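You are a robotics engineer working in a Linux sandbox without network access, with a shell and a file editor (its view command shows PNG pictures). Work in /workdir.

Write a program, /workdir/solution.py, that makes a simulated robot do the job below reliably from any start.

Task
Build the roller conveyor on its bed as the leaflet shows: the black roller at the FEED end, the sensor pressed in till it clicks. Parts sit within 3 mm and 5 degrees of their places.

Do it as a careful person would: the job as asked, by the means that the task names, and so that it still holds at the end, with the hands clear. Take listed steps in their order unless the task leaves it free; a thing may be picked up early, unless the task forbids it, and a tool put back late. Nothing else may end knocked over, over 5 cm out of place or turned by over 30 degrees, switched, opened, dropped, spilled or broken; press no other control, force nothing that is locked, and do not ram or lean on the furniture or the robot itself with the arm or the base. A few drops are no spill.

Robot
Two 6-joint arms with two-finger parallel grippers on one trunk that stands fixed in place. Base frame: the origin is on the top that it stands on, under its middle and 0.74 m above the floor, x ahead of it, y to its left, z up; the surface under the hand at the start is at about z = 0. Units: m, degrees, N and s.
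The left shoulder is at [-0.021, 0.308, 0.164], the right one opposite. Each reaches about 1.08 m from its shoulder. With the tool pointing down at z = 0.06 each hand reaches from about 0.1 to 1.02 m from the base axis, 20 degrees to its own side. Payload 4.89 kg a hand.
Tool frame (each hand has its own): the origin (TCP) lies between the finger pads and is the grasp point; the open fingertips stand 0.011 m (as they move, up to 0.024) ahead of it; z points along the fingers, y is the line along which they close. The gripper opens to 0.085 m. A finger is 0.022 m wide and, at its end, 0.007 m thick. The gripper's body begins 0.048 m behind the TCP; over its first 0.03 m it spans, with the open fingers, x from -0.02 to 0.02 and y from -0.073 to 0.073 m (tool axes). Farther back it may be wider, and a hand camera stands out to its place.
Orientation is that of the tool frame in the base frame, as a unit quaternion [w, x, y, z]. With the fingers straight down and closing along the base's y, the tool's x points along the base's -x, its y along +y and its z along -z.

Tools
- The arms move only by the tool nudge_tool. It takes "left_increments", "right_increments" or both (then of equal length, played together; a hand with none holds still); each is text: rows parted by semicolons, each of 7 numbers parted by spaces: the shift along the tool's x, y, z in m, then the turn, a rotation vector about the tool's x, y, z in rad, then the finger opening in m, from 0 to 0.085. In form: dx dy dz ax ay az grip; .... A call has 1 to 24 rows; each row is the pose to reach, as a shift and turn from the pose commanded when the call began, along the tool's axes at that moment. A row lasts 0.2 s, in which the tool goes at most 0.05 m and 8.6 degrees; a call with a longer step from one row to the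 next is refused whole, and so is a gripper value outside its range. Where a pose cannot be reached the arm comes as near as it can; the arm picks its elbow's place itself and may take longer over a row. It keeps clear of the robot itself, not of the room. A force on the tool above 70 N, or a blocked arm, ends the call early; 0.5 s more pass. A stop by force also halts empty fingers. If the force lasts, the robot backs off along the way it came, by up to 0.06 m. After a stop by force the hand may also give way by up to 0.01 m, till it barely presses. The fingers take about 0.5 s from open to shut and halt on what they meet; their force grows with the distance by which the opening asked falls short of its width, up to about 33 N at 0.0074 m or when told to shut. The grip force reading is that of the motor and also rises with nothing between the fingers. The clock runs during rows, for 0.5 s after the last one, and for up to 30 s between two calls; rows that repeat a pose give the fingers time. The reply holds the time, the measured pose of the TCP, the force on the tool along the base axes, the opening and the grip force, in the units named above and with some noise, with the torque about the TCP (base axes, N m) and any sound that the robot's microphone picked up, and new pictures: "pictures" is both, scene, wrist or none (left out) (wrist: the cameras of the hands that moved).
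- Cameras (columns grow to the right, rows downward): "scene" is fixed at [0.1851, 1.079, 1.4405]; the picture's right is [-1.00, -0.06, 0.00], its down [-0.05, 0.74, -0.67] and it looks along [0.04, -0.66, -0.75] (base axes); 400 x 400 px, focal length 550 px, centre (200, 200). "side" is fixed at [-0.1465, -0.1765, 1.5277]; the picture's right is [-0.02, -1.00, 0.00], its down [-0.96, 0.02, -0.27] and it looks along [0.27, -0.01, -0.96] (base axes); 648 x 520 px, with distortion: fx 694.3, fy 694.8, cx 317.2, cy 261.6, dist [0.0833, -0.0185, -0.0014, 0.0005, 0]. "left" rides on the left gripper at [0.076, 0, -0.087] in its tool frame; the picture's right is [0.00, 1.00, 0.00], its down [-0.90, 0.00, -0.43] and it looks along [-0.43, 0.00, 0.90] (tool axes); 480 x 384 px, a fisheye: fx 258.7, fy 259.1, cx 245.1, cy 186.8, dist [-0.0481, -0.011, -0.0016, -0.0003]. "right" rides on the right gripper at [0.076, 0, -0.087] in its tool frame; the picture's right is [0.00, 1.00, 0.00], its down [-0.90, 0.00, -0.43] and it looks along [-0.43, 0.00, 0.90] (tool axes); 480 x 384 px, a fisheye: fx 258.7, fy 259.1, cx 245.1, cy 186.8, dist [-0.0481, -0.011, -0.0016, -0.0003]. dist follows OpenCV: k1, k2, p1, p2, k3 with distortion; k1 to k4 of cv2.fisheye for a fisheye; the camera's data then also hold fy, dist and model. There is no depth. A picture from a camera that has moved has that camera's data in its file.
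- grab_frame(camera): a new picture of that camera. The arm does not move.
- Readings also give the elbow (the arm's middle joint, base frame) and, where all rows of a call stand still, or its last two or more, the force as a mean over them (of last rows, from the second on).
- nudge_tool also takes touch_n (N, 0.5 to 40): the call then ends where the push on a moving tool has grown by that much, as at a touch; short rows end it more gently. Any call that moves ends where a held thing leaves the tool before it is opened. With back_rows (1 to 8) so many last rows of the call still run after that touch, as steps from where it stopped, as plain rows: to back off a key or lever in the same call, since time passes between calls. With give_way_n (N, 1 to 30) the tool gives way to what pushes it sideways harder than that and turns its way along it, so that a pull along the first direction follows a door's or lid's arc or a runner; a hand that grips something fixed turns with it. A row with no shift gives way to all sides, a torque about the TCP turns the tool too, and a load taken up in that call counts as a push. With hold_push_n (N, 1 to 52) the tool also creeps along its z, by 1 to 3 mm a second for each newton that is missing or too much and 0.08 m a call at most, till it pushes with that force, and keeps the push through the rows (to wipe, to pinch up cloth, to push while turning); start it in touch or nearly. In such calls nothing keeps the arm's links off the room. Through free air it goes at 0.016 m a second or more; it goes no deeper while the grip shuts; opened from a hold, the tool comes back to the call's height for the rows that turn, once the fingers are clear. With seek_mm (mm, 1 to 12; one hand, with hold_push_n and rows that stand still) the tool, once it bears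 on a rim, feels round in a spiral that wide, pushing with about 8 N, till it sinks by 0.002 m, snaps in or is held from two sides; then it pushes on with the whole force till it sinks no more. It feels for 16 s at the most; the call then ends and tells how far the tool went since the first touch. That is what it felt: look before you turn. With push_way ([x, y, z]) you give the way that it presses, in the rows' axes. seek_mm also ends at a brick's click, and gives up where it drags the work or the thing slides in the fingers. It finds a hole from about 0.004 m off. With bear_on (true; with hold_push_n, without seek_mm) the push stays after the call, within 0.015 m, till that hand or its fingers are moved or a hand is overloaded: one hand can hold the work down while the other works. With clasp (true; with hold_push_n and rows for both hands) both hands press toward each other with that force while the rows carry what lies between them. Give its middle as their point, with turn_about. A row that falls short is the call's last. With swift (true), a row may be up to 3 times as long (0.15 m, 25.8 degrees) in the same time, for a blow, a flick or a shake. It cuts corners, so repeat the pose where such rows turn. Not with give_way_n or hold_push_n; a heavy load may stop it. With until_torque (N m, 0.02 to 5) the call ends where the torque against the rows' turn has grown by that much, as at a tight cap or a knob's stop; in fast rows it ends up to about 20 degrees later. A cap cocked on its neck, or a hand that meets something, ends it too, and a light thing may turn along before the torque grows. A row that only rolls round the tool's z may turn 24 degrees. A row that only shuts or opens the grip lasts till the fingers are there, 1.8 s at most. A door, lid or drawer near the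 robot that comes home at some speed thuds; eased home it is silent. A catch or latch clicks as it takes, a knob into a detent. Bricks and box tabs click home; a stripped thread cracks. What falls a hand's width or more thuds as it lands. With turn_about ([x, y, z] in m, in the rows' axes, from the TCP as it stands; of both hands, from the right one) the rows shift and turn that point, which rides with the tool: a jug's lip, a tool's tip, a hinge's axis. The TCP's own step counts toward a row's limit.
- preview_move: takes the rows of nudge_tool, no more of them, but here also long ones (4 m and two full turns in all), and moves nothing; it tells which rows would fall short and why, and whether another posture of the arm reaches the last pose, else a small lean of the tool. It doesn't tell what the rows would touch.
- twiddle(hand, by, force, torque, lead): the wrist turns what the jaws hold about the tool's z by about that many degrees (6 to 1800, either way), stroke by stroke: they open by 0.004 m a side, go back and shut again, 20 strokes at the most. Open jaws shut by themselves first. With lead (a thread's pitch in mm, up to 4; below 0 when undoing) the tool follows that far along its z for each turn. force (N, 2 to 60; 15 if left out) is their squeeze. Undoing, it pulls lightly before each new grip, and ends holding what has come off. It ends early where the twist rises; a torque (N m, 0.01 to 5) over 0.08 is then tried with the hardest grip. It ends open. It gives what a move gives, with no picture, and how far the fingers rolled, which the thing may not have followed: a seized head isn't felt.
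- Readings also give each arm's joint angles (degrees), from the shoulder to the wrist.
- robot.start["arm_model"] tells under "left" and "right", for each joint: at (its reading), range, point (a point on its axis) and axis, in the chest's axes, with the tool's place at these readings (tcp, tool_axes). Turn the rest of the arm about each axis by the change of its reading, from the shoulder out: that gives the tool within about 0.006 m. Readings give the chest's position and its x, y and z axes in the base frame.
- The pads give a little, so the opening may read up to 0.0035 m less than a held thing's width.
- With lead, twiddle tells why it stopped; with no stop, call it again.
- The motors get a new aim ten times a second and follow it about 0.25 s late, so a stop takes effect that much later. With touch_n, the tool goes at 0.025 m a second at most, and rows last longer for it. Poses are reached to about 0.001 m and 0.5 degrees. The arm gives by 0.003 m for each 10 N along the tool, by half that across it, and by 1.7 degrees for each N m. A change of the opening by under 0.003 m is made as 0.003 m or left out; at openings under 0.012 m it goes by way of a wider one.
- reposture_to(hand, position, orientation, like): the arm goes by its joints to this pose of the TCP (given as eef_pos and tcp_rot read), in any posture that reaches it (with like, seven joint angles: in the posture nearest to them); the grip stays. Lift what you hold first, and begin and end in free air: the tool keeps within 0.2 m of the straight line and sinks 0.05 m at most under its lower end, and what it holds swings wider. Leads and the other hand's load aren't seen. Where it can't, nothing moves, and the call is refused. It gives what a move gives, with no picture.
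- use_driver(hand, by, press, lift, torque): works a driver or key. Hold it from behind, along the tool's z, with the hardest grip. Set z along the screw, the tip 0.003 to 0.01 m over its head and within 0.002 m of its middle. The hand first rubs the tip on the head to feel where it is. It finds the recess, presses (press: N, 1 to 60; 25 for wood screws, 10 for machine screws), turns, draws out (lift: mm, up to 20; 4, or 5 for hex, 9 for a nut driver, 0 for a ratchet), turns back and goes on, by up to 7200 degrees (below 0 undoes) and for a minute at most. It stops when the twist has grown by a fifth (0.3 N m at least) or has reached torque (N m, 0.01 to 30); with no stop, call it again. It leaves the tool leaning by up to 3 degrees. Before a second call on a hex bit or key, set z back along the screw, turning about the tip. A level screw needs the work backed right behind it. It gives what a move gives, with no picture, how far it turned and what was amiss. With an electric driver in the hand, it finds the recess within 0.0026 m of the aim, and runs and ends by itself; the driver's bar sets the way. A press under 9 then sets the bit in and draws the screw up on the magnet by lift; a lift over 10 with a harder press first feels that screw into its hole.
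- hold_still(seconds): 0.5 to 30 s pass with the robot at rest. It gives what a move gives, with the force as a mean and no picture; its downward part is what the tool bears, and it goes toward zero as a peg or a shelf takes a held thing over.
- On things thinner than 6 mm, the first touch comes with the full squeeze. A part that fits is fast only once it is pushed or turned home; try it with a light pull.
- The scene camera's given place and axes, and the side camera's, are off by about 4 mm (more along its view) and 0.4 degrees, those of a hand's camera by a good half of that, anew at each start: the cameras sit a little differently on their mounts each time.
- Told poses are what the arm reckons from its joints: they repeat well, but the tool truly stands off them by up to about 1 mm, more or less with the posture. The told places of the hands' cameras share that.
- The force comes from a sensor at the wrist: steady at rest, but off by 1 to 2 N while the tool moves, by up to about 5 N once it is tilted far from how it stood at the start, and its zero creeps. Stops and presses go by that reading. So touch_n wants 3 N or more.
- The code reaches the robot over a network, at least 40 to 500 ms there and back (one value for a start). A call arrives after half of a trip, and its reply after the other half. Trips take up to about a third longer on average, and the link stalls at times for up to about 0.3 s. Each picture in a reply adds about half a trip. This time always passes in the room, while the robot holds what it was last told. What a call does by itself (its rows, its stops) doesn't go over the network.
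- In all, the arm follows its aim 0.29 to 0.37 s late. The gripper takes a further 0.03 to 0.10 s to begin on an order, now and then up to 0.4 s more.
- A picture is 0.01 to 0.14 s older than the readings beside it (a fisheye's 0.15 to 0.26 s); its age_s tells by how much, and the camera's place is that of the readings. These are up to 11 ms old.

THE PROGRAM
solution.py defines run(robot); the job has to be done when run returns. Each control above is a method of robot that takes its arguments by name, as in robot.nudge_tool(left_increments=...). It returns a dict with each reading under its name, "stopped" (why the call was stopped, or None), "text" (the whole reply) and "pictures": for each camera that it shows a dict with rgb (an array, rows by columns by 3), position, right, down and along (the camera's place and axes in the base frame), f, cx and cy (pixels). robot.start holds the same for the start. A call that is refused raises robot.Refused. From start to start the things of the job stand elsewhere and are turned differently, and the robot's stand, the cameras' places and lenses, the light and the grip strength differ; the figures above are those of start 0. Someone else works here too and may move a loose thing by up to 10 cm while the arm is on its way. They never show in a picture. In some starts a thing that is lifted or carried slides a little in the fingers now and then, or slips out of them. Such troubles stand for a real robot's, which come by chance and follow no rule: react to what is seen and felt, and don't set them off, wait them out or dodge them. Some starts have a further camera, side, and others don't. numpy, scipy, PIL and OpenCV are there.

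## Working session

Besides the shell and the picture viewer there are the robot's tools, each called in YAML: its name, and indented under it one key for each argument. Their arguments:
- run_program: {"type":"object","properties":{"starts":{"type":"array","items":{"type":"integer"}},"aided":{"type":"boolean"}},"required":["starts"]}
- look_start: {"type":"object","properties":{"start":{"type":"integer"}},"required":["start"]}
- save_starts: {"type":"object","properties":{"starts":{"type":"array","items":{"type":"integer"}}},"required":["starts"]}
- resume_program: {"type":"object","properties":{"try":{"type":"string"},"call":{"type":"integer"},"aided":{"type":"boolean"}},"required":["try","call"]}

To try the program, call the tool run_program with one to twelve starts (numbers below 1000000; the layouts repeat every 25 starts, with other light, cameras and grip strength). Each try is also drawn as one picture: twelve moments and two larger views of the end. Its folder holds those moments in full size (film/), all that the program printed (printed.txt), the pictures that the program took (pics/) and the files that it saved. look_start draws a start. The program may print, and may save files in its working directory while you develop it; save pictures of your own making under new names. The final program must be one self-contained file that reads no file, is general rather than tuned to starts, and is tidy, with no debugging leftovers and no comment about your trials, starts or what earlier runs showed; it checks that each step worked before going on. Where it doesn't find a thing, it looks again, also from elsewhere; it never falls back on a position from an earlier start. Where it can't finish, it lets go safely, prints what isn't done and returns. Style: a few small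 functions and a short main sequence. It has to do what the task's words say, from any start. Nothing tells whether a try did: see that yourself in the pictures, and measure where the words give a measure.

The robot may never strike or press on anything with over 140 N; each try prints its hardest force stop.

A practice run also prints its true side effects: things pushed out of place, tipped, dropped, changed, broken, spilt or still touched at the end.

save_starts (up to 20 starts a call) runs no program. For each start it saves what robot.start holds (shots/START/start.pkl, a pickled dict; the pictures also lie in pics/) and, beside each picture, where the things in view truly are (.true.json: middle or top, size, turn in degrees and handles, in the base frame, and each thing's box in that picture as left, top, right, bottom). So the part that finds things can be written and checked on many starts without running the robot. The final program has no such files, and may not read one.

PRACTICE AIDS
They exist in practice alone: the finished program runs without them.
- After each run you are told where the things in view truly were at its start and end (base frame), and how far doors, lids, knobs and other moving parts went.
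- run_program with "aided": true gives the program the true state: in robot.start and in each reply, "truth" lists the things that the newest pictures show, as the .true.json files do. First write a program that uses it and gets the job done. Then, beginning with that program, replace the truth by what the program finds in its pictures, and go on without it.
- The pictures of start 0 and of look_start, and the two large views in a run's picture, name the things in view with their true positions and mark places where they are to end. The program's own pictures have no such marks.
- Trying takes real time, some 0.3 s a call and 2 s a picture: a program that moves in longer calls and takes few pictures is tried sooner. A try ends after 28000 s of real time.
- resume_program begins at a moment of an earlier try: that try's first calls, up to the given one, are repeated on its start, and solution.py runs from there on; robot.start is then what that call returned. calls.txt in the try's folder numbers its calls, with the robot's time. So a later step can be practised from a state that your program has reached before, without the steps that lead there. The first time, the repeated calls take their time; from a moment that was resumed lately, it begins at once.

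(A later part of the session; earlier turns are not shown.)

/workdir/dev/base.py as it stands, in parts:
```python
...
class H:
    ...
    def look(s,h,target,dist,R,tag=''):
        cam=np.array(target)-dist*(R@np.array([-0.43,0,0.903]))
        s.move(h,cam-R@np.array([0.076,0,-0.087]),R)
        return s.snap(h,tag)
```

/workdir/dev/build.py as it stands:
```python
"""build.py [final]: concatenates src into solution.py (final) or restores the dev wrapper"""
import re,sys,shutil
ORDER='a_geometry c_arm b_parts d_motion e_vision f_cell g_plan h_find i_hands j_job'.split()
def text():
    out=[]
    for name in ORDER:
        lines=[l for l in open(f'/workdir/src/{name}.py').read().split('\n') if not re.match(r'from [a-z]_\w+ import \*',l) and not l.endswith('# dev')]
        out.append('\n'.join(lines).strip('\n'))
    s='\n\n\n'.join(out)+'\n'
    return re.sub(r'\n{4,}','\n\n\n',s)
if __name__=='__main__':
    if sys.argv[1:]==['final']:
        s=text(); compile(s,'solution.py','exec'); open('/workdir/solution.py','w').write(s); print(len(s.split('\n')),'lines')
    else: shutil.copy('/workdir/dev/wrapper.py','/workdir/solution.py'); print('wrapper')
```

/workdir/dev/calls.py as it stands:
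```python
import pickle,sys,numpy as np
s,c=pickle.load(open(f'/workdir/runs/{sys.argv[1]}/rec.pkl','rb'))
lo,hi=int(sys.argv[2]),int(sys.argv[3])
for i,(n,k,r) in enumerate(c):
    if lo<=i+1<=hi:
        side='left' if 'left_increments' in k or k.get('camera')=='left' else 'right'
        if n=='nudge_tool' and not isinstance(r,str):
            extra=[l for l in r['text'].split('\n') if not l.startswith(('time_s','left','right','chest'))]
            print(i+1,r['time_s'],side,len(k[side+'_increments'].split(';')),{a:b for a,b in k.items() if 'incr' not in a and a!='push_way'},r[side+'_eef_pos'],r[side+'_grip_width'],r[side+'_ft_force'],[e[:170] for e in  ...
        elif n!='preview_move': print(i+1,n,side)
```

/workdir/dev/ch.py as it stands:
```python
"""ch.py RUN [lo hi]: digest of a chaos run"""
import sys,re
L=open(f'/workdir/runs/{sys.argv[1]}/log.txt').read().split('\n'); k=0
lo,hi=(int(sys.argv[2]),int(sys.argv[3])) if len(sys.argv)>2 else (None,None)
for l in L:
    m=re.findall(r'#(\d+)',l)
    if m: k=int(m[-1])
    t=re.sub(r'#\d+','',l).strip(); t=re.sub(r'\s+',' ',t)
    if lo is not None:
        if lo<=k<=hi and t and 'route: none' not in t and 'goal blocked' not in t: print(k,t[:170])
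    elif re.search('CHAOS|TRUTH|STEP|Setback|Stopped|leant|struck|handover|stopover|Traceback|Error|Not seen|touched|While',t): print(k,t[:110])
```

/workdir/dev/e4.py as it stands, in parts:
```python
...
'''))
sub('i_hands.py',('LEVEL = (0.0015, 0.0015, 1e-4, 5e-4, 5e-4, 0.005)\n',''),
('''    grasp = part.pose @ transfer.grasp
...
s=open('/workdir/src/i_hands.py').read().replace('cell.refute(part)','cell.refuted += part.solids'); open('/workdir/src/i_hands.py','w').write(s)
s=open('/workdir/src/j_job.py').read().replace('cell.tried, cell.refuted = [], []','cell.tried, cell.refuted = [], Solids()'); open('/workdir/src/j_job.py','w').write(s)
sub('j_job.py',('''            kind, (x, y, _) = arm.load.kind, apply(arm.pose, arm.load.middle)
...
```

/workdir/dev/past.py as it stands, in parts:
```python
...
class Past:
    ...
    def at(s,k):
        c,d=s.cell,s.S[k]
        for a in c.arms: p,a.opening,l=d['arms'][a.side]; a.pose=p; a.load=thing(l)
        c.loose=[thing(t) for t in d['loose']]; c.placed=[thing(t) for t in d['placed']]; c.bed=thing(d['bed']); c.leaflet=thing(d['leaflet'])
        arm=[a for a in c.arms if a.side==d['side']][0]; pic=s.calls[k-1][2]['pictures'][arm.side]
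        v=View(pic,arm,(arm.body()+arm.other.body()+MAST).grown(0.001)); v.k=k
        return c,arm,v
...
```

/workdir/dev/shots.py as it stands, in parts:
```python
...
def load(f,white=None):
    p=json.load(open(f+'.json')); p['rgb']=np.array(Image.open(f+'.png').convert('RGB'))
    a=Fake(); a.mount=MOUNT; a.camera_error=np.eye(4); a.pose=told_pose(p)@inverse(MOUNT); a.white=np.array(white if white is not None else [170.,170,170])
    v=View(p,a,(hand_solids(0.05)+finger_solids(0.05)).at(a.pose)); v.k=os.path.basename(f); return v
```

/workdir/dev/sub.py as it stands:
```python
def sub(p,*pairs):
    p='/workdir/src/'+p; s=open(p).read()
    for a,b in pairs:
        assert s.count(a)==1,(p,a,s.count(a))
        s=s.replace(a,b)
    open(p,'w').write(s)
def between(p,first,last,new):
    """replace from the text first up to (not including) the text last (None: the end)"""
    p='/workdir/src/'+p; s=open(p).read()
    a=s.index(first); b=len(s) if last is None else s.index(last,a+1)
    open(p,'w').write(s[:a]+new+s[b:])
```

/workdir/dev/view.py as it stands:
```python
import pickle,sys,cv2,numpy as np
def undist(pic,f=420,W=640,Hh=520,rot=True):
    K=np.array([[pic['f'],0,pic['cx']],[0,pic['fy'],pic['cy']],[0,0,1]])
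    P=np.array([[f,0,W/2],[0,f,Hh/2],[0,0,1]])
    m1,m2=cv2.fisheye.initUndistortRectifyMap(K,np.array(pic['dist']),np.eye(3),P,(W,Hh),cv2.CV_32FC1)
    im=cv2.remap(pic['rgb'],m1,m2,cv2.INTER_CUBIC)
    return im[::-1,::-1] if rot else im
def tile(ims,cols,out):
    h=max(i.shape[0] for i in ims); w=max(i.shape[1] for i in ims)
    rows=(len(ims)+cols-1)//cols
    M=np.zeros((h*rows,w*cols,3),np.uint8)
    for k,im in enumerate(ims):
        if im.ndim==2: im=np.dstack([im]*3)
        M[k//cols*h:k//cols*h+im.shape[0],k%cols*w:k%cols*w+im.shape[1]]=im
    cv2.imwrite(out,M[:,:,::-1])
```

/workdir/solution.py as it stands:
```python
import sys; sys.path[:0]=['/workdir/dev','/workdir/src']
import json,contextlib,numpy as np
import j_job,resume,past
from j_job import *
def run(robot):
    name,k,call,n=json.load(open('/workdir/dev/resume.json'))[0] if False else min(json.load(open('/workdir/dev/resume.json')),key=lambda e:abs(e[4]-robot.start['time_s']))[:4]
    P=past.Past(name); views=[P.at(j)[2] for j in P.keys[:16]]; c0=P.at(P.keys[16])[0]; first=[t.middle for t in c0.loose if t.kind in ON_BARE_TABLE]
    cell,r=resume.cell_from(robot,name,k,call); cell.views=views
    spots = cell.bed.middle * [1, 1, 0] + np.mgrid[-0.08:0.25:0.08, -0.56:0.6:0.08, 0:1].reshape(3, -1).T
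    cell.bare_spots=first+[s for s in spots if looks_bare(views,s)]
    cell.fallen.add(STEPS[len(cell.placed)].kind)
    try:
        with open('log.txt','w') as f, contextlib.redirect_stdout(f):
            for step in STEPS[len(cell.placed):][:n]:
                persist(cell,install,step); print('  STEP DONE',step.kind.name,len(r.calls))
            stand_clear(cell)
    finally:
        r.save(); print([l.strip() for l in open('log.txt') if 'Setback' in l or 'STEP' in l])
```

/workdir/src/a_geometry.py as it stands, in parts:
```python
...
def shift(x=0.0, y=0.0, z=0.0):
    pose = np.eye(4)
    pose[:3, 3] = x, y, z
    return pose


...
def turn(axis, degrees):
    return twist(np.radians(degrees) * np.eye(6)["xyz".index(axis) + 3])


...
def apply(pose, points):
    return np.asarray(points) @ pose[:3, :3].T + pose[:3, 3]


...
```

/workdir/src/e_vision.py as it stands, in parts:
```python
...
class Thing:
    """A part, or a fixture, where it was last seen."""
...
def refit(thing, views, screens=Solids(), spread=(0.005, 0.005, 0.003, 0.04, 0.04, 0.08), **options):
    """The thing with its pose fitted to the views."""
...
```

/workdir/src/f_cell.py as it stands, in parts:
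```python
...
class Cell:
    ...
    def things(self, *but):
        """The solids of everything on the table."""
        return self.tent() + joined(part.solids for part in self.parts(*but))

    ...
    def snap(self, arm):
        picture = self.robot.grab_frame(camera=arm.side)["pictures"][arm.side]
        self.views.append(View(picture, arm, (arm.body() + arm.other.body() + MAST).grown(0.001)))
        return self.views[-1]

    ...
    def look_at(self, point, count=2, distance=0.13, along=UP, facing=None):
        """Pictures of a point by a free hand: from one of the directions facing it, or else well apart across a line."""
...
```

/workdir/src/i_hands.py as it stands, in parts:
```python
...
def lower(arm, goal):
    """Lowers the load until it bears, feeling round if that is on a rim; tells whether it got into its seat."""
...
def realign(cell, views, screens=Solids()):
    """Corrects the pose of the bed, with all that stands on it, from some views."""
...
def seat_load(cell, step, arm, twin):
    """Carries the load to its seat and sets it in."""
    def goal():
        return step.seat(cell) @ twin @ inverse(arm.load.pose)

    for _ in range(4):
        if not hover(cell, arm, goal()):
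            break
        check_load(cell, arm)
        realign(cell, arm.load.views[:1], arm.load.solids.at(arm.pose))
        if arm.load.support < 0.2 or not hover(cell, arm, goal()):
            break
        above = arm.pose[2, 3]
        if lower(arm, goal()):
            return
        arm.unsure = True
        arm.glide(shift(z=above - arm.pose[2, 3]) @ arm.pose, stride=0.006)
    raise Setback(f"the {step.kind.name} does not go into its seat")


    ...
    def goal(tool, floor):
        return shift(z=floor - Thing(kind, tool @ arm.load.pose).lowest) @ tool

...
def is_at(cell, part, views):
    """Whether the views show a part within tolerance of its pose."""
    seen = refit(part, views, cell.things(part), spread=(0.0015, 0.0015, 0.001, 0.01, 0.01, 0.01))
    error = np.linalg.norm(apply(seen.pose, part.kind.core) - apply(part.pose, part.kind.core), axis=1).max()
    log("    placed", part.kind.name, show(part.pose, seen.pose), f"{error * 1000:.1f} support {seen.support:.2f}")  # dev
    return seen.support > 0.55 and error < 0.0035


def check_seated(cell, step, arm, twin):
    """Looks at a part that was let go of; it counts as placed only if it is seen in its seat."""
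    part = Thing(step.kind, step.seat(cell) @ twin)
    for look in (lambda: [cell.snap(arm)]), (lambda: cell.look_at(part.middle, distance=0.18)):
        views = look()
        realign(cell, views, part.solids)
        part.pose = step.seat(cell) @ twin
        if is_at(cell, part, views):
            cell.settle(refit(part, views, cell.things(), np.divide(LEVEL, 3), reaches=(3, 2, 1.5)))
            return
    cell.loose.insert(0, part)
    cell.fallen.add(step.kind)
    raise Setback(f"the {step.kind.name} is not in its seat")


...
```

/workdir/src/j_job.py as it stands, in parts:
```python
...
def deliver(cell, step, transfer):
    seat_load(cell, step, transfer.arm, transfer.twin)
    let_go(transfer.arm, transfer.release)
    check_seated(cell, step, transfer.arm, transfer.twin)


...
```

```bash
cd /workdir/dev && cat > t51.py <<'EOF'
from past import *
import io,contextlib,collections
R=collections.defaultdict(list)
def err(part,views,screens,spread,reaches):
    seen=refit(part,views,screens,spread=spread,reaches=reaches)
    return np.linalg.norm(apply(seen.pose, part.kind.core) - apply(part.pose, part.kind.core), axis=1).max()*1000,seen.support
OPT={'now':((0.0015,0.0015,0.001,0.01,0.01,0.01),(6,4,3,2,1.5,1.5)),'z3':((0.0015,0.0015,0.003,0.03,0.03,0.01),(8,6,4,3,2,1.5,1.5))}
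for run in '025_start9 025_start16 022_start54 022_start55 022_start56 022_start59'.split():
    P=Past(run); ks=[k for k in P.keys if len(P.S[k]['placed'])==13][:2]
    if len(ks)<2: continue
    views=[P.at(k)[2] for k in ks]; c=P.cell
    print(run,[np.round(v.pose[:3,3],2).tolist() for v in views])
    with contextlib.redirect_stdout(io.StringIO()): realign(c,views)
    for part in c.placed:
        for name,(sp,re) in OPT.items():
            for dz in (0,5,'tilt'):
                pose=shift(z=-dz*MM)@part.pose if dz!='tilt' else shift(z=-0.006)@part.pose@turn('y',2.9)
                if dz=='tilt' and part.kind not in (RAIL,FRAME): continue
                R[part.kind.name,name,dz].append(err(Thing(part.kind,pose),views,c.things(part),sp,re))
for key,vals in R.items():
    vals=np.array(vals); print(key,len(vals),'accepted',int(((vals[:,0]<3.5)&(vals[:,1]>0.55)).sum()),'err',np.round(np.percentile(vals[:,0],(0,50,100)),1),'sup',np.round(np.percentile(vals[:,1],(0,50,100)),2))
EOF
python t51.py; python calls.py 022_start54 $(python -c "
import pickle;c=pickle.load(open('../runs/022_start54/rec.pkl','rb'))[1];print(len(c)-24,len(c))") | cut -c1-170
```

```text
025_start9 [[0.21, -0.01, 0.36], [0.09, -0.02, 0.31]]
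025_start16 [[0.27, 0.13, 0.36], [0.14, 0.13, 0.31]]
022_start54 [[0.26, 0.08, 0.36], [0.14, 0.08, 0.31]]
022_start55 [[0.27, 0.03, 0.36], [0.14, 0.03, 0.31]]
022_start56 [[0.26, 0.03, 0.36], [0.14, 0.03, 0.31]]
('side frame', 'now', 0) 10 accepted 10 err [0.3 0.9 1.2] sup [0.75 0.84 0.88]
('side frame', 'now', 5) 10 accepted 10 err [1.6 1.8 2.3] sup [0.74 0.82 0.89]
('side frame', 'now', 'tilt') 10 accepted 7 err [1.3 2.9 3.7] sup [0.52 0.69 0.75]
('side frame', 'z3', 0) 10 accepted 10 err [0.9 1.5 2.9] sup [0.78 0.87 0.89]
('side frame', 'z3', 5) 10 accepted 7 err [2.5 3.  4.1] sup [0.76 0.85 0.9 ]
('side frame', 'z3', 'tilt') 10 accepted 0 err [ 6.9  8.  10.4] sup [0.75 0.83 0.89]
('black roller', 'now', 0) 5 accepted 5 err [0.7 1.1 1.3] sup [0.75 0.85 0.91]
('black roller', 'now', 5) 5 accepted 5 err [1.  1.6 1.7] sup [0.75 0.87 0.88]
('black roller', 'z3', 0) 5 accepted 5 err [0.8 2.2 2.8] sup [0.74 0.86 0.89]
('black roller', 'z3', 5) 5 accepted 4 err [1.3 2.  3.6] sup [0.74 0.88 0.9 ]
('silver roller', 'now', 0) 25 accepted 25 err [0.3 0.7 2.8] sup [0.69 0.79 0.92]
('silver roller', 'now', 5) 25 accepted 21 err [0.5 1.9 3.3] sup [0.44 0.78 0.93]
('silver roller', 'z3', 0) 25 accepted 25 err [0.5 1.8 3.4] sup [0.62 0.79 0.89]
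('silver roller', 'z3', 5) 25 accepted 9 err [2.4 3.7 5.2] sup [0.55 0.8  0.97]
('guide rail', 'now', 0) 10 accepted 10 err [0.5 0.6 0.9] sup [0.67 0.83 0.85]
('guide rail', 'now', 5) 10 accepted 4 err [2.6 3.8 4.4] sup [0.68 0.72 0.8 ]
('guide rail', 'now', 'tilt') 10 accepted 2 err [1.9 4.4 5.4] sup [0.55 0.63 0.74]
('guide rail', 'z3', 0) 10 accepted 10 err [0.5 0.8 1.6] sup [0.68 0.83 0.85]
('guide rail', 'z3', 5) 10 accepted 0 err [3.8 4.9 5.5] sup [0.66 0.83 0.85]
('guide rail', 'z3', 'tilt') 10 accepted 0 err [10.  11.3 12.3] sup [0.68 0.82 0.86]
('end stop', 'now', 0) 5 accepted 5 err [0.9 1.  1.3] sup [0.74 0.91 0.96]
('end stop', 'now', 5) 5 accepted 5 err [2.4 3.  3.4] sup [0.7  0.81 0.93]
('end stop', 'z3', 0) 5 accepted 5 err [1.5 2.  2.9] sup [0.84 0.91 0.97]
('end stop', 'z3', 5) 5 accepted 0 err [3.7 3.7 4. ] sup [0.85 0.9  0.98]
('sensor arch', 'now', 0) 5 accepted 5 err [0.7 0.8 1.1] sup [0.7  0.81 0.83]
('sensor arch', 'now', 5) 5 accepted 1 err [2.9 3.6 3.7] sup [0.66 0.8  0.84]
('sensor arch', 'z3', 0) 5 accepted 5 err [0.8 0.9 1.4] sup [0.7  0.82 0.83]
('sensor arch', 'z3', 5) 5 accepted 0 err [4.4 4.5 4.9] sup [0.7  0.81 0.84]
('sensor', 'now', 0) 5 accepted 5 err [0.7 0.9 1.1] sup [0.94 0.96 0.98]
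('sensor', 'now', 5) 5 accepted 5 err [2.7 3.1 3.3] sup [0.67 0.69 0.83]
('sensor', 'z3', 0) 5 accepted 5 err [1.  1.1 1.2] sup [0.94 0.96 0.98]
('sensor', 'z3', 5) 5 accepted 0 err [4.2 4.8 5. ] sup [0.95 0.96 0.97]
447 899.0 left 5 {} [0.3107, -0.0543, 0.1877] 0.024 [0.8, -0.6, -1.1] ['head pan, tilt: [5.0, 59.2]']
448 902.4 left 13 {'touch_n': 6} [0.3107, -0.053, 0.1548] 0.024 [0.5, -1.2, -1.2] ['head pan, tilt: [5.0, 59.2]']
449 904.9 left 17 {'touch_n': 6} [0.3109, -0.0538, 0.145] 0.024 [0.4, -1.0, 1.1] ['head pan, tilt: [5.0, 59.2]', "stopped in row 9 (left hand): the force on the tool chan
450 906.8 left 4 {} [0.311, -0.0538, 0.145] 0.046 [0.6, -1.1, -0.9] ['head pan, tilt: [5.0, 59.2]']
451 909.2 left 8 {} [0.3111, -0.0974, 0.1563] 0.046 [0.5, -0.9, -0.8] ['head pan, tilt: [5.0, 59.2]']
452 grab_frame left
454 915.1 left 22 {} [0.4626, 0.4023, 0.4208] 0.046 [-0.3, -0.5, 0.1] ['head pan, tilt: [5.0, 59.2]']
456 919.6 right 16 {} [0.3114, -0.0401, 0.2059] 0.0341 [0.3, -0.4, -0.1] ['head pan, tilt: [5.0, 59.2]']
457 921.4 right 4 {} [0.3114, -0.0401, 0.2058] 0.0 [0.1, -0.7, -0.1] ['head pan, tilt: [5.0, 59.2]']
458 925.0 right 16 {'touch_n': 5} [0.311, -0.0397, 0.175] 0.0 [0.1, -0.1, 1.3] ['head pan, tilt: [5.0, 59.2]', "stopped in row 14 (right hand): the force on the tool chan
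459 927.4 right 8 {'hold_push_n': 15} [0.3113, -0.0395, 0.1747] 0.0 [-1.8, -0.5, 14.7] ['head pan, tilt: [5.0, 59.2]']
460 929.9 right 8 {'hold_push_n': 22} [0.3111, -0.0401, 0.1738] 0.0 [-4.2, -1.0, 20.6] ['head pan, tilt: [5.0, 59.2]', 'heard: snap']
461 932.8 right 10 {} [0.3104, -0.0407, 0.2118] 0.0 [0.0, 0.2, -0.7] ['head pan, tilt: [5.0, 59.2]']
463 937.1 right 16 {} [0.4607, -0.4024, 0.4208] 0.0 [-0.1, 0.7, -0.3] ['head pan, tilt: [5.0, 59.2]']
465 941.0 left 14 {} [0.3399, 0.0789, 0.2705] 0.046 [0.0, -0.3, -0.1] ['head pan, tilt: [5.0, 59.2]']
466 grab_frame left
468 944.0 left 8 {} [0.245, 0.0803, 0.263] 0.046 [-0.4, -0.9, 0.0] ['head pan, tilt: [5.0, 59.2]']
469 grab_frame left
471 949.0 left 16 {} [0.4609, 0.4023, 0.4204] 0.046 [-0.6, -0.4, -0.1] ['head pan, tilt: [5.0, 59.2]']
```

```bash
cd /workdir && cat > /tmp/e.py <<'EOF'
import sys; sys.path.insert(0,'/workdir/dev')
from sub import *
sub('i_hands.py',('''    """Carries the load to its seat and sets it in."""''','''    """Carries the load to its seat and sets it in; tells whether it was felt to go all the way down."""'''),
('''        if lower(arm, goal()):
            return
''','''        if lower(arm, goal()):
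            return arm.pose[2, 3] < goal()[2, 3] + 0.003
'''),
('''    """Whether the views show a part within tolerance of its pose."""
    seen = refit(part, views, cell.things(part), spread=(0.0015, 0.0015, 0.001, 0.01, 0.01, 0.01))
''','''    """Whether the views show a part within tolerance of its pose; it takes two to tell its height."""
    give = 1 if len(views) == 1 else 3
    seen = refit(part, views, cell.things(part), (0.0015, 0.0015, 0.001 * give, 0.01 * give, 0.01 * give, 0.01))
'''),
('''def check_seated(cell, step, arm, twin):''','''def check_seated(cell, step, arm, twin, felt_down):'''),
('''    for look in (lambda: [cell.snap(arm)]), (lambda: cell.look_at(part.middle, distance=0.18)):
        views = look()
''','''    for glance in (True, False) if felt_down else (False,):
        views = [cell.snap(arm)] if glance else cell.look_at(part.middle, distance=0.16, along=part.pose[:3, 0])
'''))
sub('j_job.py',('''    seat_load(cell, step, transfer.arm, transfer.twin)
''','''    felt_down = seat_load(cell, step, transfer.arm, transfer.twin)
'''),('''check_seated(cell, step, transfer.arm, transfer.twin)''','''check_seated(cell, step, transfer.arm, transfer.twin, felt_down)'''))
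EOF
python /tmp/e.py && python dev/build.py && python -c "
import sys; sys.path[:0]=['dev']; import build; s=build.text(); compile(s,'x','exec'); print(len(s.split('\n')))"
```

```text
wrapper
1991
```

run_program:
  starts: [204,205,208,211,212,214,215,218,219,220,222,223]

```text
start 204: the program ran to its end; ended at 1378 s after 578 calls; force stops 0; side effects: none; picture: runs/028_start204/film.png
truly, at the start (base frame, m): side frame middle [0.412, -0.309, 0.039], turned -90.0 degrees; guide rail middle [0.093, -0.141, 0.008], turned 81.0 degrees; side frame middle [0.466, -0.309, 0.039], turned -90.0 degrees; guide rail middle [0.289, -0.377, 0.008], turned 72.0 degrees; drive roller middle [0.197, 0.322, 0.018], turned -84.0 degrees; roller middle [0.201, 0.283, 0.018], turned -84.0 degrees; roller middle [0.205, 0.243, 0.018], turned -84.0 degrees; roller middle [0.261, 0.59, 0.012], turned 69.0 degrees; roller middle [0.19, 0.402, 0.018], turned -84.0 degrees; roller middle [0.194, 0.362, 0.018], turned -84.0 degrees; sensor arch middle [0.427, 0.415, 0.062], turned 106.0 degrees; end stop middle [0.461, 0.028, 0.044], turned -8.0 degrees; counting sensor middle [0.451, 0.177, 0.012], turned 25.0 degrees; leaflet middle [0.602, -0.008, 0.133], turned -90.0 degrees; frame rack middle [0.439, -0.309, 0.009], turned -90.0 degrees; slotted block middle [0.461, 0.028, 0.009], turned -8.0 degrees
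truly, at the end (base frame, m): side frame middle [0.35, 0.0, 0.043], turned 90.0 degrees; guide rail middle [0.351, 0.001, 0.07], turned 90.0 degrees; side frame middle [0.27, 0.0, 0.043], turned 90.0 degrees; guide rail middle [0.27, 0.001, 0.07], turned 90.0 degrees; drive roller middle [0.311, 0.1, 0.051], turned -90.0 degrees; roller middle [0.31, -0.059, 0.051], turned -90.0 degrees; roller middle [0.311, 0.06, 0.051], turned -90.0 degrees; roller middle [0.31, -0.1, 0.051], turned -90.0 degrees; roller middle [0.312, -0.019, 0.051], turned 90.0 degrees; roller middle [0.311, 0.021, 0.051], turned -90.0 degrees; sensor arch middle [0.31, -0.04, 0.07], turned 90.0 degrees; end stop middle [0.31, -0.146, 0.048], turned -90.0 degrees; counting sensor middle [0.31, -0.04, 0.135], turned 90.0 degrees; frame rack middle [0.439, -0.309, 0.009], turned -90.0 degrees; arch stand middle [0.369, 0.345, 0.009], turned 33.0 degrees
cpu 273 setbacks 4 [] The conveyor is built and the sensor has clicked.

start 205: the program ran to its end; ended at 1075 s after 511 calls; force stops 0; side effects: none; picture: runs/028_start205/film.png
truly, at the start (base frame, m): side frame middle [0.356, -0.392, 0.039], turned -102.0 degrees; guide rail middle [0.49, -0.122, 0.008], turned -89.0 degrees; side frame middle [0.409, -0.404, 0.039], turned -102.0 degrees; guide rail middle [0.087, -0.236, 0.008], turned 104.0 degrees; drive roller middle [0.201, 0.254, 0.018], turned -84.0 degrees; roller middle [0.205, 0.214, 0.018], turned -84.0 degrees; roller middle [0.209, 0.174, 0.018], turned -84.0 degrees; roller middle [0.367, 0.489, 0.012], turned 143.0 degrees; roller middle [0.193, 0.333, 0.018], turned -84.0 degrees; roller middle [0.197, 0.294, 0.018], turned -84.0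 degrees; sensor arch middle [0.587, 0.263, 0.058], turned 94.0 degrees; end stop middle [0.467, 0.062, 0.044], turned 15.0 degrees; counting sensor middle [0.34, 0.232, 0.012], turned -66.0 degrees; leaflet middle [0.629, -0.05, 0.133], turned -90.0 degrees; slotted block middle [0.467, 0.062, 0.009], turned 15.0 degrees; arch stand middle [0.41, 0.315, 0.009], turned 0.0 degrees
truly, at the end (base frame, m): side frame middle [0.27, -0.05, 0.043], turned 90.0 degrees; guide rail middle [0.27, -0.049, 0.07], turned -90.0 degrees; side frame middle [0.35, -0.05, 0.043], turned 90.0 degrees; guide rail middle [0.351, -0.05, 0.07], turned 90.0 degrees; drive roller middle [0.311, 0.05, 0.051], turned -91.0 degrees; roller middle [0.31, -0.11, 0.051], turned -91.0 degrees; roller middle [0.31, -0.03, 0.051], turned -90.0 degrees; roller middle [0.309, -0.15, 0.051], turned 89.0 degrees; roller middle [0.309, 0.01, 0.051], turned -90.0 degrees; roller middle [0.309, -0.07, 0.051], turned -90.0 degrees; sensor arch middle [0.31, -0.09, 0.07], turned 90.0 degrees; end stop middle [0.31, -0.196, 0.048], turned 90.0 degrees; counting sensor middle [0.31, -0.09, 0.135], turned 90.0 degrees; frame rack middle [0.382, -0.398, 0.009], turned -102.0 degrees; arch stand middle [0.41, 0.315, 0.009], turned 0.0 degrees
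cpu 229 setbacks 1 [] The conveyor is built and the sensor has clicked.

start 208: the simulator could not run this start; take another

start 211: the program ran to its end; ended at 1051 s after 504 calls; force stops 0; side effects: none; picture: runs/028_start211/film.png
truly, at the start (base frame, m): side frame middle [0.407, -0.3, 0.039], turned -76.0 degrees; guide rail middle [0.119, -0.229, 0.008], turned -125.0 degrees; side frame middle [0.46, -0.286, 0.039], turned -76.0 degrees; guide rail middle [0.281, -0.269, 0.008], turned -101.0 degrees; drive roller middle [0.243, 0.353, 0.018], turned -91.0 degrees; roller middle [0.242, 0.313, 0.018], turned -91.0 degrees; roller middle [0.242, 0.273, 0.018], turned -91.0 degrees; roller middle [0.212, 0.594, 0.012], turned -58.0 degrees; roller middle [0.244, 0.433, 0.018], turned -91.0 degrees; roller middle [0.244, 0.393, 0.018], turned -91.0 degrees; sensor arch middle [0.452, 0.344, 0.062], turned 40.0 degrees; end stop middle [0.489, 0.101, 0.044], turned 22.0 degrees; counting sensor middle [0.441, 0.201, 0.012], turned 24.0 degrees; leaflet middle [0.635, 0.063, 0.133], turned -90.0 degrees; slotted block middle [0.489, 0.101, 0.009], turned 22.0 degrees; frame rack middle [0.433, -0.293, 0.009], turned -76.0 degrees
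truly, at the end (base frame, m): side frame middle [0.27, 0.05, 0.043], turned 90.0 degrees; guide rail middle [0.35, 0.049, 0.07], turned -90.0 degrees; side frame middle [0.35, 0.05, 0.043], turned 90.0 degrees; guide rail middle [0.27, 0.05, 0.07], turned -90.0 degrees; drive roller middle [0.31, 0.15, 0.051], turned 89.0 degrees; roller middle [0.311, 0.03, 0.051], turned -91.0 degrees; roller middle [0.311, 0.11, 0.051], turned -90.0 degrees; roller middle [0.311, -0.05, 0.051], turned -91.0 degrees; roller middle [0.311, 0.07, 0.051], turned 89.0 degrees; roller middle [0.311, -0.01, 0.051], turned 89.0 degrees; sensor arch middle [0.31, 0.01, 0.07], turned 90.0 degrees; end stop middle [0.31, -0.096, 0.048], turned 90.0 degrees; counting sensor middle [0.31, 0.01, 0.135], turned -90.0 degrees; arch stand middle [0.424, 0.401, 0.009], turned -7.0 degrees; frame rack middle [0.433, -0.293, 0.009], turned -76.0 degrees
cpu 224 setbacks 2 [] The conveyor is built and the sensor has clicked.

start 212: the program ran to its end; ended at 1271 s after 597 calls; force stops 0; side effects: none; picture: runs/028_start212/film.png
truly, at the start (base frame, m): side frame middle [0.314, -0.307, 0.039], turned -92.0 degrees; guide rail middle [0.125, -0.236, 0.008], turned 177.0 degrees; side frame middle [0.368, -0.309, 0.039], turned -92.0 degrees; guide rail middle [0.149, 0.027, 0.008], turned 77.0 degrees; drive roller middle [0.205, 0.356, 0.018], turned -93.0 degrees; roller middle [0.203, 0.316, 0.018], turned -93.0 degrees; roller middle [0.201, 0.276, 0.018], turned -93.0 degrees; roller middle [0.317, 0.604, 0.012], turned 113.0 degrees; roller middle [0.21, 0.435, 0.018], turned -93.0 degrees; roller middle [0.207, 0.396, 0.018], turned -93.0 degrees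; sensor arch middle [0.388, 0.414, 0.058], turned -145.0 degrees; end stop middle [0.464, 0.199, 0.044], turned -26.0 degrees; counting sensor middle [0.489, 0.295, 0.012], turned 128.0 degrees; leaflet middle [0.63, 0.06, 0.133], turned -88.0 degrees; conveyor bed middle [0.31, 0.05, 0.012], turned -90.0 degrees; slotted block middle [0.464, 0.199, 0.009], turned -26.0 degrees
truly, at the end (base frame, m): side frame middle [0.27, 0.05, 0.043], turned 90.0 degrees; guide rail middle [0.27, 0.051, 0.07], turned 90.0 degrees; side frame middle [0.35, 0.05, 0.043], turned 90.0 degrees; guide rail middle [0.35, 0.051, 0.07], turned 90.0 degrees; drive roller middle [0.312, 0.151, 0.051], turned 90.0 degrees; roller middle [0.31, 0.031, 0.051], turned -90.0 degrees; roller middle [0.311, 0.111, 0.051], turned -90.0 degrees; roller middle [0.311, -0.049, 0.051], turned 90.0 degrees; roller middle [0.309, -0.009, 0.051], turned 90.0 degrees; roller middle [0.31, 0.071, 0.051], turned -90.0 degrees; sensor arch middle [0.31, 0.01, 0.07], turned -90.0 degrees; end stop middle [0.31, -0.096, 0.048], turned -90.0 degrees; counting sensor middle [0.539, 0.328, 0.012], turned -139.0 degrees; arch stand middle [0.381, 0.35, 0.009], turned 7.0 degrees; frame rack middle [0.341, -0.308, 0.009], turned -92.0 degrees
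cpu 214 setbacks 2 ['STEP GIVEN UP sensor 595'] Stopped: dev budget. Not done: sensor, the sensor's click.

start 214: the program did not end by itself; ended at 582 s after 303 calls; force stops 0; side effects: none; picture: runs/028_start214/film.png
truly, at the start (base frame, m): side frame middle [0.369, -0.268, 0.039], turned -97.0 degrees; guide rail middle [0.194, -0.25, 0.008], turned 102.0 degrees; side frame middle [0.423, -0.275, 0.039], turned -97.0 degrees; guide rail middle [0.261, -0.288, 0.008], turned -95.0 degrees; drive roller middle [0.232, 0.345, 0.018], turned -76.0 degrees; roller middle [0.241, 0.306, 0.018], turned -76.0 degrees; roller middle [0.251, 0.267, 0.018], turned -76.0 degrees; roller middle [0.147, 0.531, 0.012], turned -114.0 degrees; roller middle [0.213, 0.422, 0.018], turned -76.0 degrees; roller middle [0.222, 0.383, 0.018], turned -76.0 degrees; sensor arch middle [0.406, 0.518, 0.058], turned 129.0 degrees; end stop middle [0.367, 0.275, 0.044], turned -17.0 degrees; counting sensor middle [0.439, 0.246, 0.012], turned -70.0 degrees; frame rack middle [0.396, -0.272, 0.009], turned -97.0 degrees; leaflet middle [0.615, 0.17, 0.133], turned -92.0 degrees
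truly, at the end (base frame, m): side frame middle [0.27, 0.05, 0.043], turned -90.0 degrees; guide rail middle [0.194, -0.25, 0.008], turned 102.0 degrees; side frame middle [0.35, 0.05, 0.043], turned -90.0 degrees; guide rail middle [0.261, -0.288, 0.008], turned -95.0 degrees; drive roller middle [0.311, 0.15, 0.051], turned 90.0 degrees; roller middle [0.31, -0.009, 0.051], turned -90.0 degrees; roller middle [0.31, 0.11, 0.051], turned -90.0 degrees; roller middle [0.147, 0.531, 0.012], turned -114.0 degrees; roller middle [0.31, 0.031, 0.051], turned 90.0 degrees; roller middle [0.31, 0.071, 0.051], turned -90.0 degrees; sensor arch middle [0.406, 0.518, 0.058], turned 129.0 degrees; end stop middle [0.367, 0.275, 0.044], turned -17.0 degrees; counting sensor middle [0.439, 0.246, 0.012], turned -70.0 degrees; frame rack middle [0.396, -0.272, 0.009], turned -97.0 degrees; conveyor bed middle [0.31, 0.05, 0.012], turned -90.0 degrees; leaflet middle [0.615, 0.17, 0.133], turned -92.0 degrees

start 215: the program did not end by itself; ended at 536 s after 270 calls; force stops 0; side effects: none; picture: runs/028_start215/film.png
truly, at the start (base frame, m): side frame middle [0.377, -0.576, 0.039], turned -82.0 degrees; guide rail middle [0.122, -0.606, 0.008], turned -55.0 degrees; side frame middle [0.43, -0.569, 0.039], turned -82.0 degrees; guide rail middle [0.271, -0.556, 0.008], turned -78.0 degrees; drive roller middle [0.184, 0.049, 0.018], turned -84.0 degrees; roller middle [0.189, 0.009, 0.018], turned -84.0 degrees; roller middle [0.193, -0.031, 0.018], turned -84.0 degrees; roller middle [0.157, 0.256, 0.012], turned -64.0 degrees; roller middle [0.176, 0.128, 0.018], turned -84.0 degrees; roller middle [0.18, 0.088, 0.018], turned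 -84.0 degrees; sensor arch middle [0.557, -0.009, 0.058], turned 96.0 degrees; end stop middle [0.455, -0.187, 0.044], turned 22.0 degrees; counting sensor middle [0.395, -0.022, 0.012], turned 21.0 degrees; arch stand middle [0.41, 0.115, 0.009], turned 0.0 degrees; slotted block middle [0.455, -0.187, 0.009], turned 22.0 degrees; frame rack middle [0.404, -0.572, 0.009], turned -82.0 degrees
truly, at the end (base frame, m): side frame middle [0.27, -0.25, 0.043], turned 90.0 degrees; guide rail middle [0.122, -0.606, 0.008], turned -55.0 degrees; side frame middle [0.35, -0.249, 0.043], turned 90.0 degrees; guide rail middle [0.271, -0.556, 0.008], turned -78.0 degrees; drive roller middle [0.31, -0.149, 0.051], turned -90.0 degrees; roller middle [0.311, -0.269, 0.051], turned 90.0 degrees; roller middle [0.312, -0.31, 0.051], turned 90.0 degrees; roller middle [0.157, 0.256, 0.012], turned -64.0 degrees; roller middle [0.31, -0.189, 0.051], turned -90.0 degrees; roller middle [0.31, -0.229, 0.051], turned -90.0 degrees; sensor arch middle [0.557, -0.009, 0.058], turned 96.0 degrees; end stop middle [0.455, -0.187, 0.044], turned 22.0 degrees; counting sensor middle [0.395, -0.022, 0.012], turned 21.0 degrees; roller cradle middle [0.182, 0.068, 0.006], turned -84.0 degrees; arch stand middle [0.41, 0.115, 0.009], turned 0.0 degrees; leaflet middle [0.613, -0.3, 0.133], turned -92.0 degrees

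start 218: the program ran to its end; ended at 1000 s after 458 calls; force stops 0; side effects: none; picture: runs/028_start218/film.png
truly, at the start (base frame, m): side frame middle [0.358, -0.25, 0.039], turned -90.0 degrees; guide rail middle [0.083, -0.199, 0.008], turned -93.0 degrees; side frame middle [0.412, -0.25, 0.039], turned -90.0 degrees; guide rail middle [0.281, -0.24, 0.008], turned 89.0 degrees; drive roller middle [0.275, 0.415, 0.018], turned -82.0 degrees; roller middle [0.281, 0.376, 0.018], turned -82.0 degrees; roller middle [0.286, 0.336, 0.018], turned -82.0 degrees; roller middle [0.198, 0.605, 0.012], turned 150.0 degrees; roller middle [0.263, 0.495, 0.018], turned -82.0 degrees; roller middle [0.269, 0.455, 0.018], turned -82.0 degrees; sensor arch middle [0.522, 0.439, 0.062], turned -30.0 degrees; end stop middle [0.465, 0.226, 0.044], turned 11.0 degrees; counting sensor middle [0.393, 0.38, 0.012], turned 143.0 degrees; leaflet middle [0.619, 0.122, 0.133], turned -93.0 degrees; conveyor bed middle [0.31, 0.1, 0.012], turned -90.0 degrees; slotted block middle [0.465, 0.226, 0.009], turned 11.0 degrees
truly, at the end (base frame, m): side frame middle [0.27, 0.1, 0.043], turned -90.0 degrees; guide rail middle [0.27, 0.101, 0.07], turned -90.0 degrees; side frame middle [0.35, 0.1, 0.043], turned -90.0 degrees; guide rail middle [0.35, 0.101, 0.07], turned 90.0 degrees; drive roller middle [0.31, 0.201, 0.051], turned 90.0 degrees; roller middle [0.31, 0.08, 0.051], turned 90.0 degrees; roller middle [0.311, 0.16, 0.051], turned 90.0 degrees; roller middle [0.31, 0.001, 0.051], turned 90.0 degrees; roller middle [0.31, 0.121, 0.051], turned -90.0 degrees; roller middle [0.311, 0.041, 0.051], turned -90.0 degrees; sensor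 arch middle [0.31, 0.06, 0.07], turned -90.0 degrees; end stop middle [0.31, -0.046, 0.048], turned 90.0 degrees; counting sensor middle [0.31, 0.06, 0.135], turned -90.0 degrees; arch stand middle [0.49, 0.471, 0.009], turned 14.0 degrees; frame rack middle [0.385, -0.25, 0.009], turned -90.0 degrees
cpu 177 setbacks 0 [] The conveyor is built and the sensor has clicked.

start 219: the program ran to its end; ended at 1127 s after 530 calls; force stops 0; side effects: none; picture: runs/028_start219/film.png
truly, at the start (base frame, m): side frame middle [0.338, -0.222, 0.039], turned -92.0 degrees; guide rail middle [0.026, -0.216, 0.008], turned 122.0 degrees; side frame middle [0.392, -0.224, 0.039], turned -92.0 degrees; guide rail middle [0.188, -0.202, 0.008], turned -115.0 degrees; drive roller middle [0.23, 0.391, 0.018], turned -88.0 degrees; roller middle [0.232, 0.351, 0.018], turned -88.0 degrees; roller middle [0.233, 0.311, 0.018], turned -88.0 degrees; roller middle [0.181, 0.61, 0.012], turned -134.0 degrees; roller middle [0.227, 0.471, 0.018], turned -88.0 degrees; roller middle [0.229, 0.431, 0.018], turned -88.0 degrees; sensor arch middle [0.41, 0.581, 0.062], turned -62.0 degrees; end stop middle [0.391, 0.206, 0.044], turned 1.0 degrees; counting sensor middle [0.345, 0.307, 0.012], turned -127.0 degrees; leaflet middle [0.566, -0.012, 0.133], turned -94.0 degrees; slotted block middle [0.391, 0.206, 0.009], turned 1.0 degrees; conveyor bed middle [0.26, 0.1, 0.012], turned -90.0 degrees
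truly, at the end (base frame, m): side frame middle [0.22, 0.1, 0.043], turned -90.0 degrees; guide rail middle [0.22, 0.099, 0.07], turned 90.0 degrees; side frame middle [0.3, 0.1, 0.043], turned -90.0 degrees; guide rail middle [0.3, 0.101, 0.07], turned -90.0 degrees; drive roller middle [0.261, 0.2, 0.051], turned 91.0 degrees; roller middle [0.261, 0.08, 0.051], turned 91.0 degrees; roller middle [0.261, 0.16, 0.051], turned -90.0 degrees; roller middle [0.261, 0.0, 0.051], turned 91.0 degrees; roller middle [0.261, 0.04, 0.051], turned -89.0 degrees; roller middle [0.261, 0.12, 0.051], turned 91.0 degrees; sensor arch middle [0.26, 0.06, 0.07], turned -90.0 degrees; end stop middle [0.26, -0.046, 0.048], turned 90.0 degrees; counting sensor middle [0.26, 0.06, 0.135], turned -90.0 degrees; arch stand middle [0.372, 0.501, 0.009], turned -15.0 degrees
cpu 240 setbacks 1 [] The conveyor is built and the sensor has clicked.

start 220: the program ran to its end; ended at 1202 s after 532 calls; force stops 0; side effects: none; picture: runs/028_start220/film.png
truly, at the start (base frame, m): side frame middle [0.341, -0.288, 0.039], turned -93.0 degrees; guide rail middle [0.118, 0.015, 0.008], turned -83.0 degrees; side frame middle [0.395, -0.29, 0.039], turned -93.0 degrees; guide rail middle [0.215, -0.339, 0.008], turned -55.0 degrees; drive roller middle [0.266, 0.344, 0.018], turned -90.0 degrees; roller middle [0.266, 0.304, 0.018], turned -90.0 degrees; roller middle [0.267, 0.264, 0.018], turned -90.0 degrees; roller middle [0.33, 0.577, 0.012], turned -58.0 degrees; roller middle [0.265, 0.424, 0.018], turned -90.0 degrees; roller middle [0.266, 0.384, 0.018], turned -90.0 degrees; sensor arch middle [0.496, 0.461, 0.062], turned -9.0 degrees; end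 stop middle [0.471, 0.049, 0.044], turned 32.0 degrees; counting sensor middle [0.42, 0.267, 0.012], turned 37.0 degrees; leaflet middle [0.634, 0.136, 0.133], turned -91.0 degrees; slotted block middle [0.471, 0.049, 0.009], turned 32.0 degrees; arch stand middle [0.456, 0.406, 0.009], turned -14.0 degrees
truly, at the end (base frame, m): side frame middle [0.27, 0.05, 0.043], turned -90.0 degrees; guide rail middle [0.27, 0.051, 0.07], turned -90.0 degrees; side frame middle [0.35, 0.05, 0.043], turned -90.0 degrees; guide rail middle [0.35, 0.051, 0.07], turned 90.0 degrees; drive roller middle [0.31, 0.151, 0.051], turned 90.0 degrees; roller middle [0.31, -0.009, 0.051], turned 90.0 degrees; roller middle [0.311, 0.111, 0.051], turned -90.0 degrees; roller middle [0.311, -0.05, 0.051], turned -90.0 degrees; roller middle [0.31, 0.071, 0.051], turned 90.0 degrees; roller middle [0.31, 0.031, 0.051], turned 90.0 degrees; sensor arch middle [0.31, 0.01, 0.07], turned -90.0 degrees; end stop middle [0.31, -0.096, 0.048], turned 90.0 degrees; counting sensor middle [0.31, 0.01, 0.135], turned -89.0 degrees; arch stand middle [0.456, 0.406, 0.009], turned -14.0 degrees; frame rack middle [0.368, -0.289, 0.009], turned -93.0 degrees
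cpu 238 setbacks 2 [] The conveyor is built and the sensor has clicked.

start 222: the program did not end by itself; ended at 418 s after 222 calls; force stops 0; side effects: none; picture: runs/028_start222/film.png
truly, at the start (base frame, m): side frame middle [0.402, -0.296, 0.039], turned -102.0 degrees; guide rail middle [0.135, -0.2, 0.008], turned -90.0 degrees; side frame middle [0.455, -0.307, 0.039], turned -102.0 degrees; guide rail middle [0.229, -0.251, 0.008], turned -65.0 degrees; drive roller middle [0.242, 0.345, 0.018], turned -86.0 degrees; roller middle [0.245, 0.305, 0.018], turned -86.0 degrees; roller middle [0.248, 0.265, 0.018], turned -86.0 degrees; roller middle [0.235, 0.592, 0.012], turned -87.0 degrees; roller middle [0.237, 0.425, 0.018], turned -86.0 degrees; roller middle [0.24, 0.385, 0.018], turned -86.0 degrees; sensor arch middle [0.551, 0.373, 0.058], turned -159.0 degrees; end stop middle [0.463, 0.101, 0.044], turned -17.0 degrees; counting sensor middle [0.427, 0.226, 0.012], turned 26.0 degrees; leaflet middle [0.624, 0.02, 0.133], turned -92.0 degrees; frame rack middle [0.428, -0.301, 0.009], turned -102.0 degrees; arch stand middle [0.41, 0.415, 0.009], turned 0.0 degrees
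truly, at the end (base frame, m): side frame middle [0.27, 0.05, 0.043], turned -90.0 degrees; guide rail middle [0.135, -0.2, 0.008], turned -90.0 degrees; side frame middle [0.35, 0.05, 0.043], turned -90.0 degrees; guide rail middle [0.229, -0.251, 0.008], turned -65.0 degrees; drive roller middle [0.312, 0.15, 0.051], turned 90.0 degrees; roller middle [0.245, 0.306, 0.018], turned -86.0 degrees; roller middle [0.31, 0.03, 0.051], turned -90.0 degrees; roller middle [0.235, 0.592, 0.012], turned -87.0 degrees; roller middle [0.311, 0.11, 0.051], turned 90.0 degrees; roller middle [0.311, 0.07, 0.051], turned 90.0 degrees; sensor arch middle [0.551, 0.373, 0.058], turned -159.0 degrees; end stop middle [0.463, 0.101, 0.044], turned -17.0 degrees; counting sensor middle [0.427, 0.226, 0.012], turned 26.0 degrees; conveyor bed middle [0.31, 0.05, 0.012], turned -90.0 degrees; slotted block middle [0.463, 0.101, 0.009], turned -17.0 degrees; leaflet middle [0.624, 0.02, 0.133], turned -92.0 degrees

start 223: the program did not end by itself; ended at 336 s after 205 calls; force stops 0; side effects: line roller6 is still touched; picture: runs/028_start223/film.png
truly, at the start (base frame, m): side frame middle [0.423, -0.498, 0.039], turned -94.0 degrees; guide rail middle [0.221, -0.542, 0.008], turned 180.0 degrees; side frame middle [0.477, -0.502, 0.039], turned -94.0 degrees; guide rail middle [0.079, -0.173, 0.008], turned 126.0 degrees; drive roller middle [0.243, 0.157, 0.018], turned -99.0 degrees; roller middle [0.237, 0.117, 0.018], turned -99.0 degrees; roller middle [0.23, 0.078, 0.018], turned -99.0 degrees; roller middle [0.262, 0.275, 0.018], turned -99.0 degrees; roller middle [0.256, 0.236, 0.018], turned -99.0 degrees; roller middle [0.249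, 0.196, 0.018], turned -99.0 degrees; sensor arch middle [0.387, 0.314, 0.058], turned -23.0 degrees; end stop middle [0.446, -0.053, 0.044], turned 4.0 degrees; counting sensor middle [0.46, 0.035, 0.012], turned 118.0 degrees; leaflet middle [0.629, -0.189, 0.133], turned -89.0 degrees; frame rack middle [0.45, -0.5, 0.009], turned -94.0 degrees; slotted block middle [0.446, -0.053, 0.009], turned 4.0 degrees
truly, at the end (base frame, m): side frame middle [0.27, -0.15, 0.043], turned 90.0 degrees; guide rail middle [0.221, -0.542, 0.008], turned 180.0 degrees; side frame middle [0.35, -0.15, 0.043], turned 90.0 degrees; guide rail middle [0.079, -0.173, 0.008], turned 126.0 degrees; drive roller middle [0.31, -0.05, 0.051], turned -90.0 degrees; roller middle [0.237, 0.118, 0.018], turned -99.0 degrees; roller middle [0.23, 0.079, 0.018], turned -99.0 degrees; roller middle [0.31, -0.089, 0.051], turned -90.0 degrees; roller middle [0.31, -0.13, 0.051], turned -90.0 degrees; roller middle [0.311, -0.169, 0.102], turned -90.0 degrees; sensor arch middle [0.387, 0.314, 0.058], turned -23.0 degrees; end stop middle [0.446, -0.053, 0.044], turned 4.0 degrees; counting sensor middle [0.46, 0.035, 0.012], turned 118.0 degrees; conveyor bed middle [0.31, -0.15, 0.012], turned -90.0 degrees; slotted block middle [0.446, -0.053, 0.009], turned 4.0 degrees; leaflet middle [0.629, -0.189, 0.133], turned -89.0 degrees
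```

```bash
cd /workdir; free -m; for s in 214 215 222 223; do ls runs/028_start$s; tail -c 300 runs/028_start$s/printed.txt; tail -n 3 runs/028_start$s/log.txt | cut -c1-150; tail -n 2 runs/028_start$s/calls.txt | cut -c1-150; done; dmesg 2>/dev/null | tail -5
```

```text
               total        used        free      shared  buff/cache   available
Mem:            3984         355        3489          13         370        3629
Swap:              0           0           0
calls.txt
film
film.png
log.txt
pics
printed.txt
solution.py
      #286      #289    look silver roller [ 0.045  0.158 -0.   ] 0.26 2 []
    look silver roller [ 0.575  0.189 -0.   ] 0.3 0 []
      #294      #297    look silver roller [ 0.124 -0.247 -0.   ] 0.24 2 []
302 581.3 s nudge_tool
303 581.5 s grab_frame
calls.txt
film
film.png
log.txt
pics
printed.txt
solution.py
silver roller
      #256      #259    look silver roller [0.158 0.256 0.011] 0.14 2 []
      #262      #265    look silver roller [0.158 0.256 0.011] 0.3 2 []
269 532.7 s preview_move
270 535.7 s nudge_tool
calls.txt
film
film.png
log.txt
pics
printed.txt
solution.py
      #215    in hand [-0.1, 0.2, -0.0, -0.0, 0.1, 0.2] support 0.69 evidence 77 views 1
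    bed [0.5, -0.9, 0.0, -0.0, 0.0, -0.0] 0.81
    lowered [-0.4 -0.3  0.4] [ 0.6  0.2 -0.1]
221 418.1 s nudge_tool
222 418.2 s grab_frame
calls.txt
film
film.png
log.txt
pics
printed.txt
solution.py
    confirm silver roller support 0.62 share 0.53
    grip 0.0236 [0.1, -0.3, -0.0, -0.1, 0.2, 0.3] [-0.5  0.   0.8]
      #202    in hand [-0.3, 0.1, -0.5, -0.0, -0.5, 0.2] support 0.77 evidence 90 views 1
204 333.9 s nudge_tool
205 335.6 s grab_frame
```

```bash
cd /workdir/dev && cat shots.py; head -c 900 ../runs/028_start215/log.txt; echo; python ch.py 028_start214 240 303; ls ../runs/028_start215/pics | tail -8
```

```text
"""Shots(run): views from a run's pics folder (no recorded state)"""
from past import *
import json,glob,os
from PIL import Image
class Fake: pass
MOUNT=shift(0.076,0,-0.087); MOUNT[:3,:3]=Rotation.from_matrix(np.c_[[0,1,0],[-0.90,0,-0.43],[-0.43,0,0.90]]).as_matrix()
def shots(run):
    return sorted((int(os.path.basename(f).split('_')[0]),f[:-5]) for f in glob.glob(f'/workdir/runs/{run}/pics/*.json') if re.search('left|right',f))
import re
def load(f,white=None):
    p=json.load(open(f+'.json')); p['rgb']=np.array(Image.open(f+'.png').convert('RGB'))
    a=Fake(); a.mount=MOUNT; a.camera_error=np.eye(4); a.pose=told_pose(p)@inverse(MOUNT); a.white=np.array(white if white is not None else [170.,170,170])
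    v=View(p,a,(hand_solids(0.05)+finger_solids(0.05)).at(a.pose)); v.k=os.path.basename(f); return v
      #5      #8      #11      #14      #17      #20      #23      #26      #31      #34      #37      #40      #47      #50      #53      #56[('side frame', [0.431, -0.568, 0.042], 0.9), ('side frame', [0.377, -0.575, 0.042], 0.8), ('guide rail', [0.122, -0.605, 0.01], 0.92), ('guide rail', [0.271, -0.555, 0.01], 0.81), ('end stop', [0.456, -0.186, 0.044], 0.8), ('sensor arch', [0.556, -0.009, 0.083], 0.78), ('black roller', [0.184, 0.049, 0.019], 0.76), ('silver roller', [0.176, 0.127, 0.018], 0.73), ('silver roller', [0.18, 0.087, 0.017], 0.69), ('silver roller', [0.189, 0.007, 0.016], 0.72), ('silver roller', [0.193, -0.03, 0.018], 0.76), ('silver roller', [0.158, 0.256, 0.011], 0.55), ('sensor', [0.395, -0.021, 0.012], 0.76)]
side frame
      #61      #64    look side frame [ 0.431 -0.568  0.042] 0.19 2 [([0.431, -0.569, 0.042], 0.77)]
    lookalikes [-0.0, -0.1, 0.0, -0.1, -0.0, 0.
245 bed [-0.1, 0.1, -0.0, -0.0, 0.0, -0.0] 0.82
245 placed silver roller [-0.0, 0.0, -0.6, 0.0, 0.1, 0.0] 0.6 support 0.89
245 STEP DONE silver roller calls 28 drops 0
245 silver roller
253 look silver roller [ 0.348 -0.059 -0. ] 0.2 2 []
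261 look silver roller [ 0.369 0.252 -0. ] 0.27 2 []
267 look silver roller [ 0.107 0.021 -0. ] 0.2 2 []
275 look silver roller [ 0.604 -0.087 -0. ] 0.22 2 []
281 look silver roller [ 0.375 -0.26 -0. ] 0.24 2 []
289 look silver roller [ 0.045 0.158 -0. ] 0.26 2 []
289 look silver roller [ 0.575 0.189 -0. ] 0.3 0 []
297 look silver roller [ 0.124 -0.247 -0. ] 0.24 2 []
299_left.json
299_left.png
302_left.json
302_left.png
306_left.json
306_left.png
309_left.json
309_left.png
```

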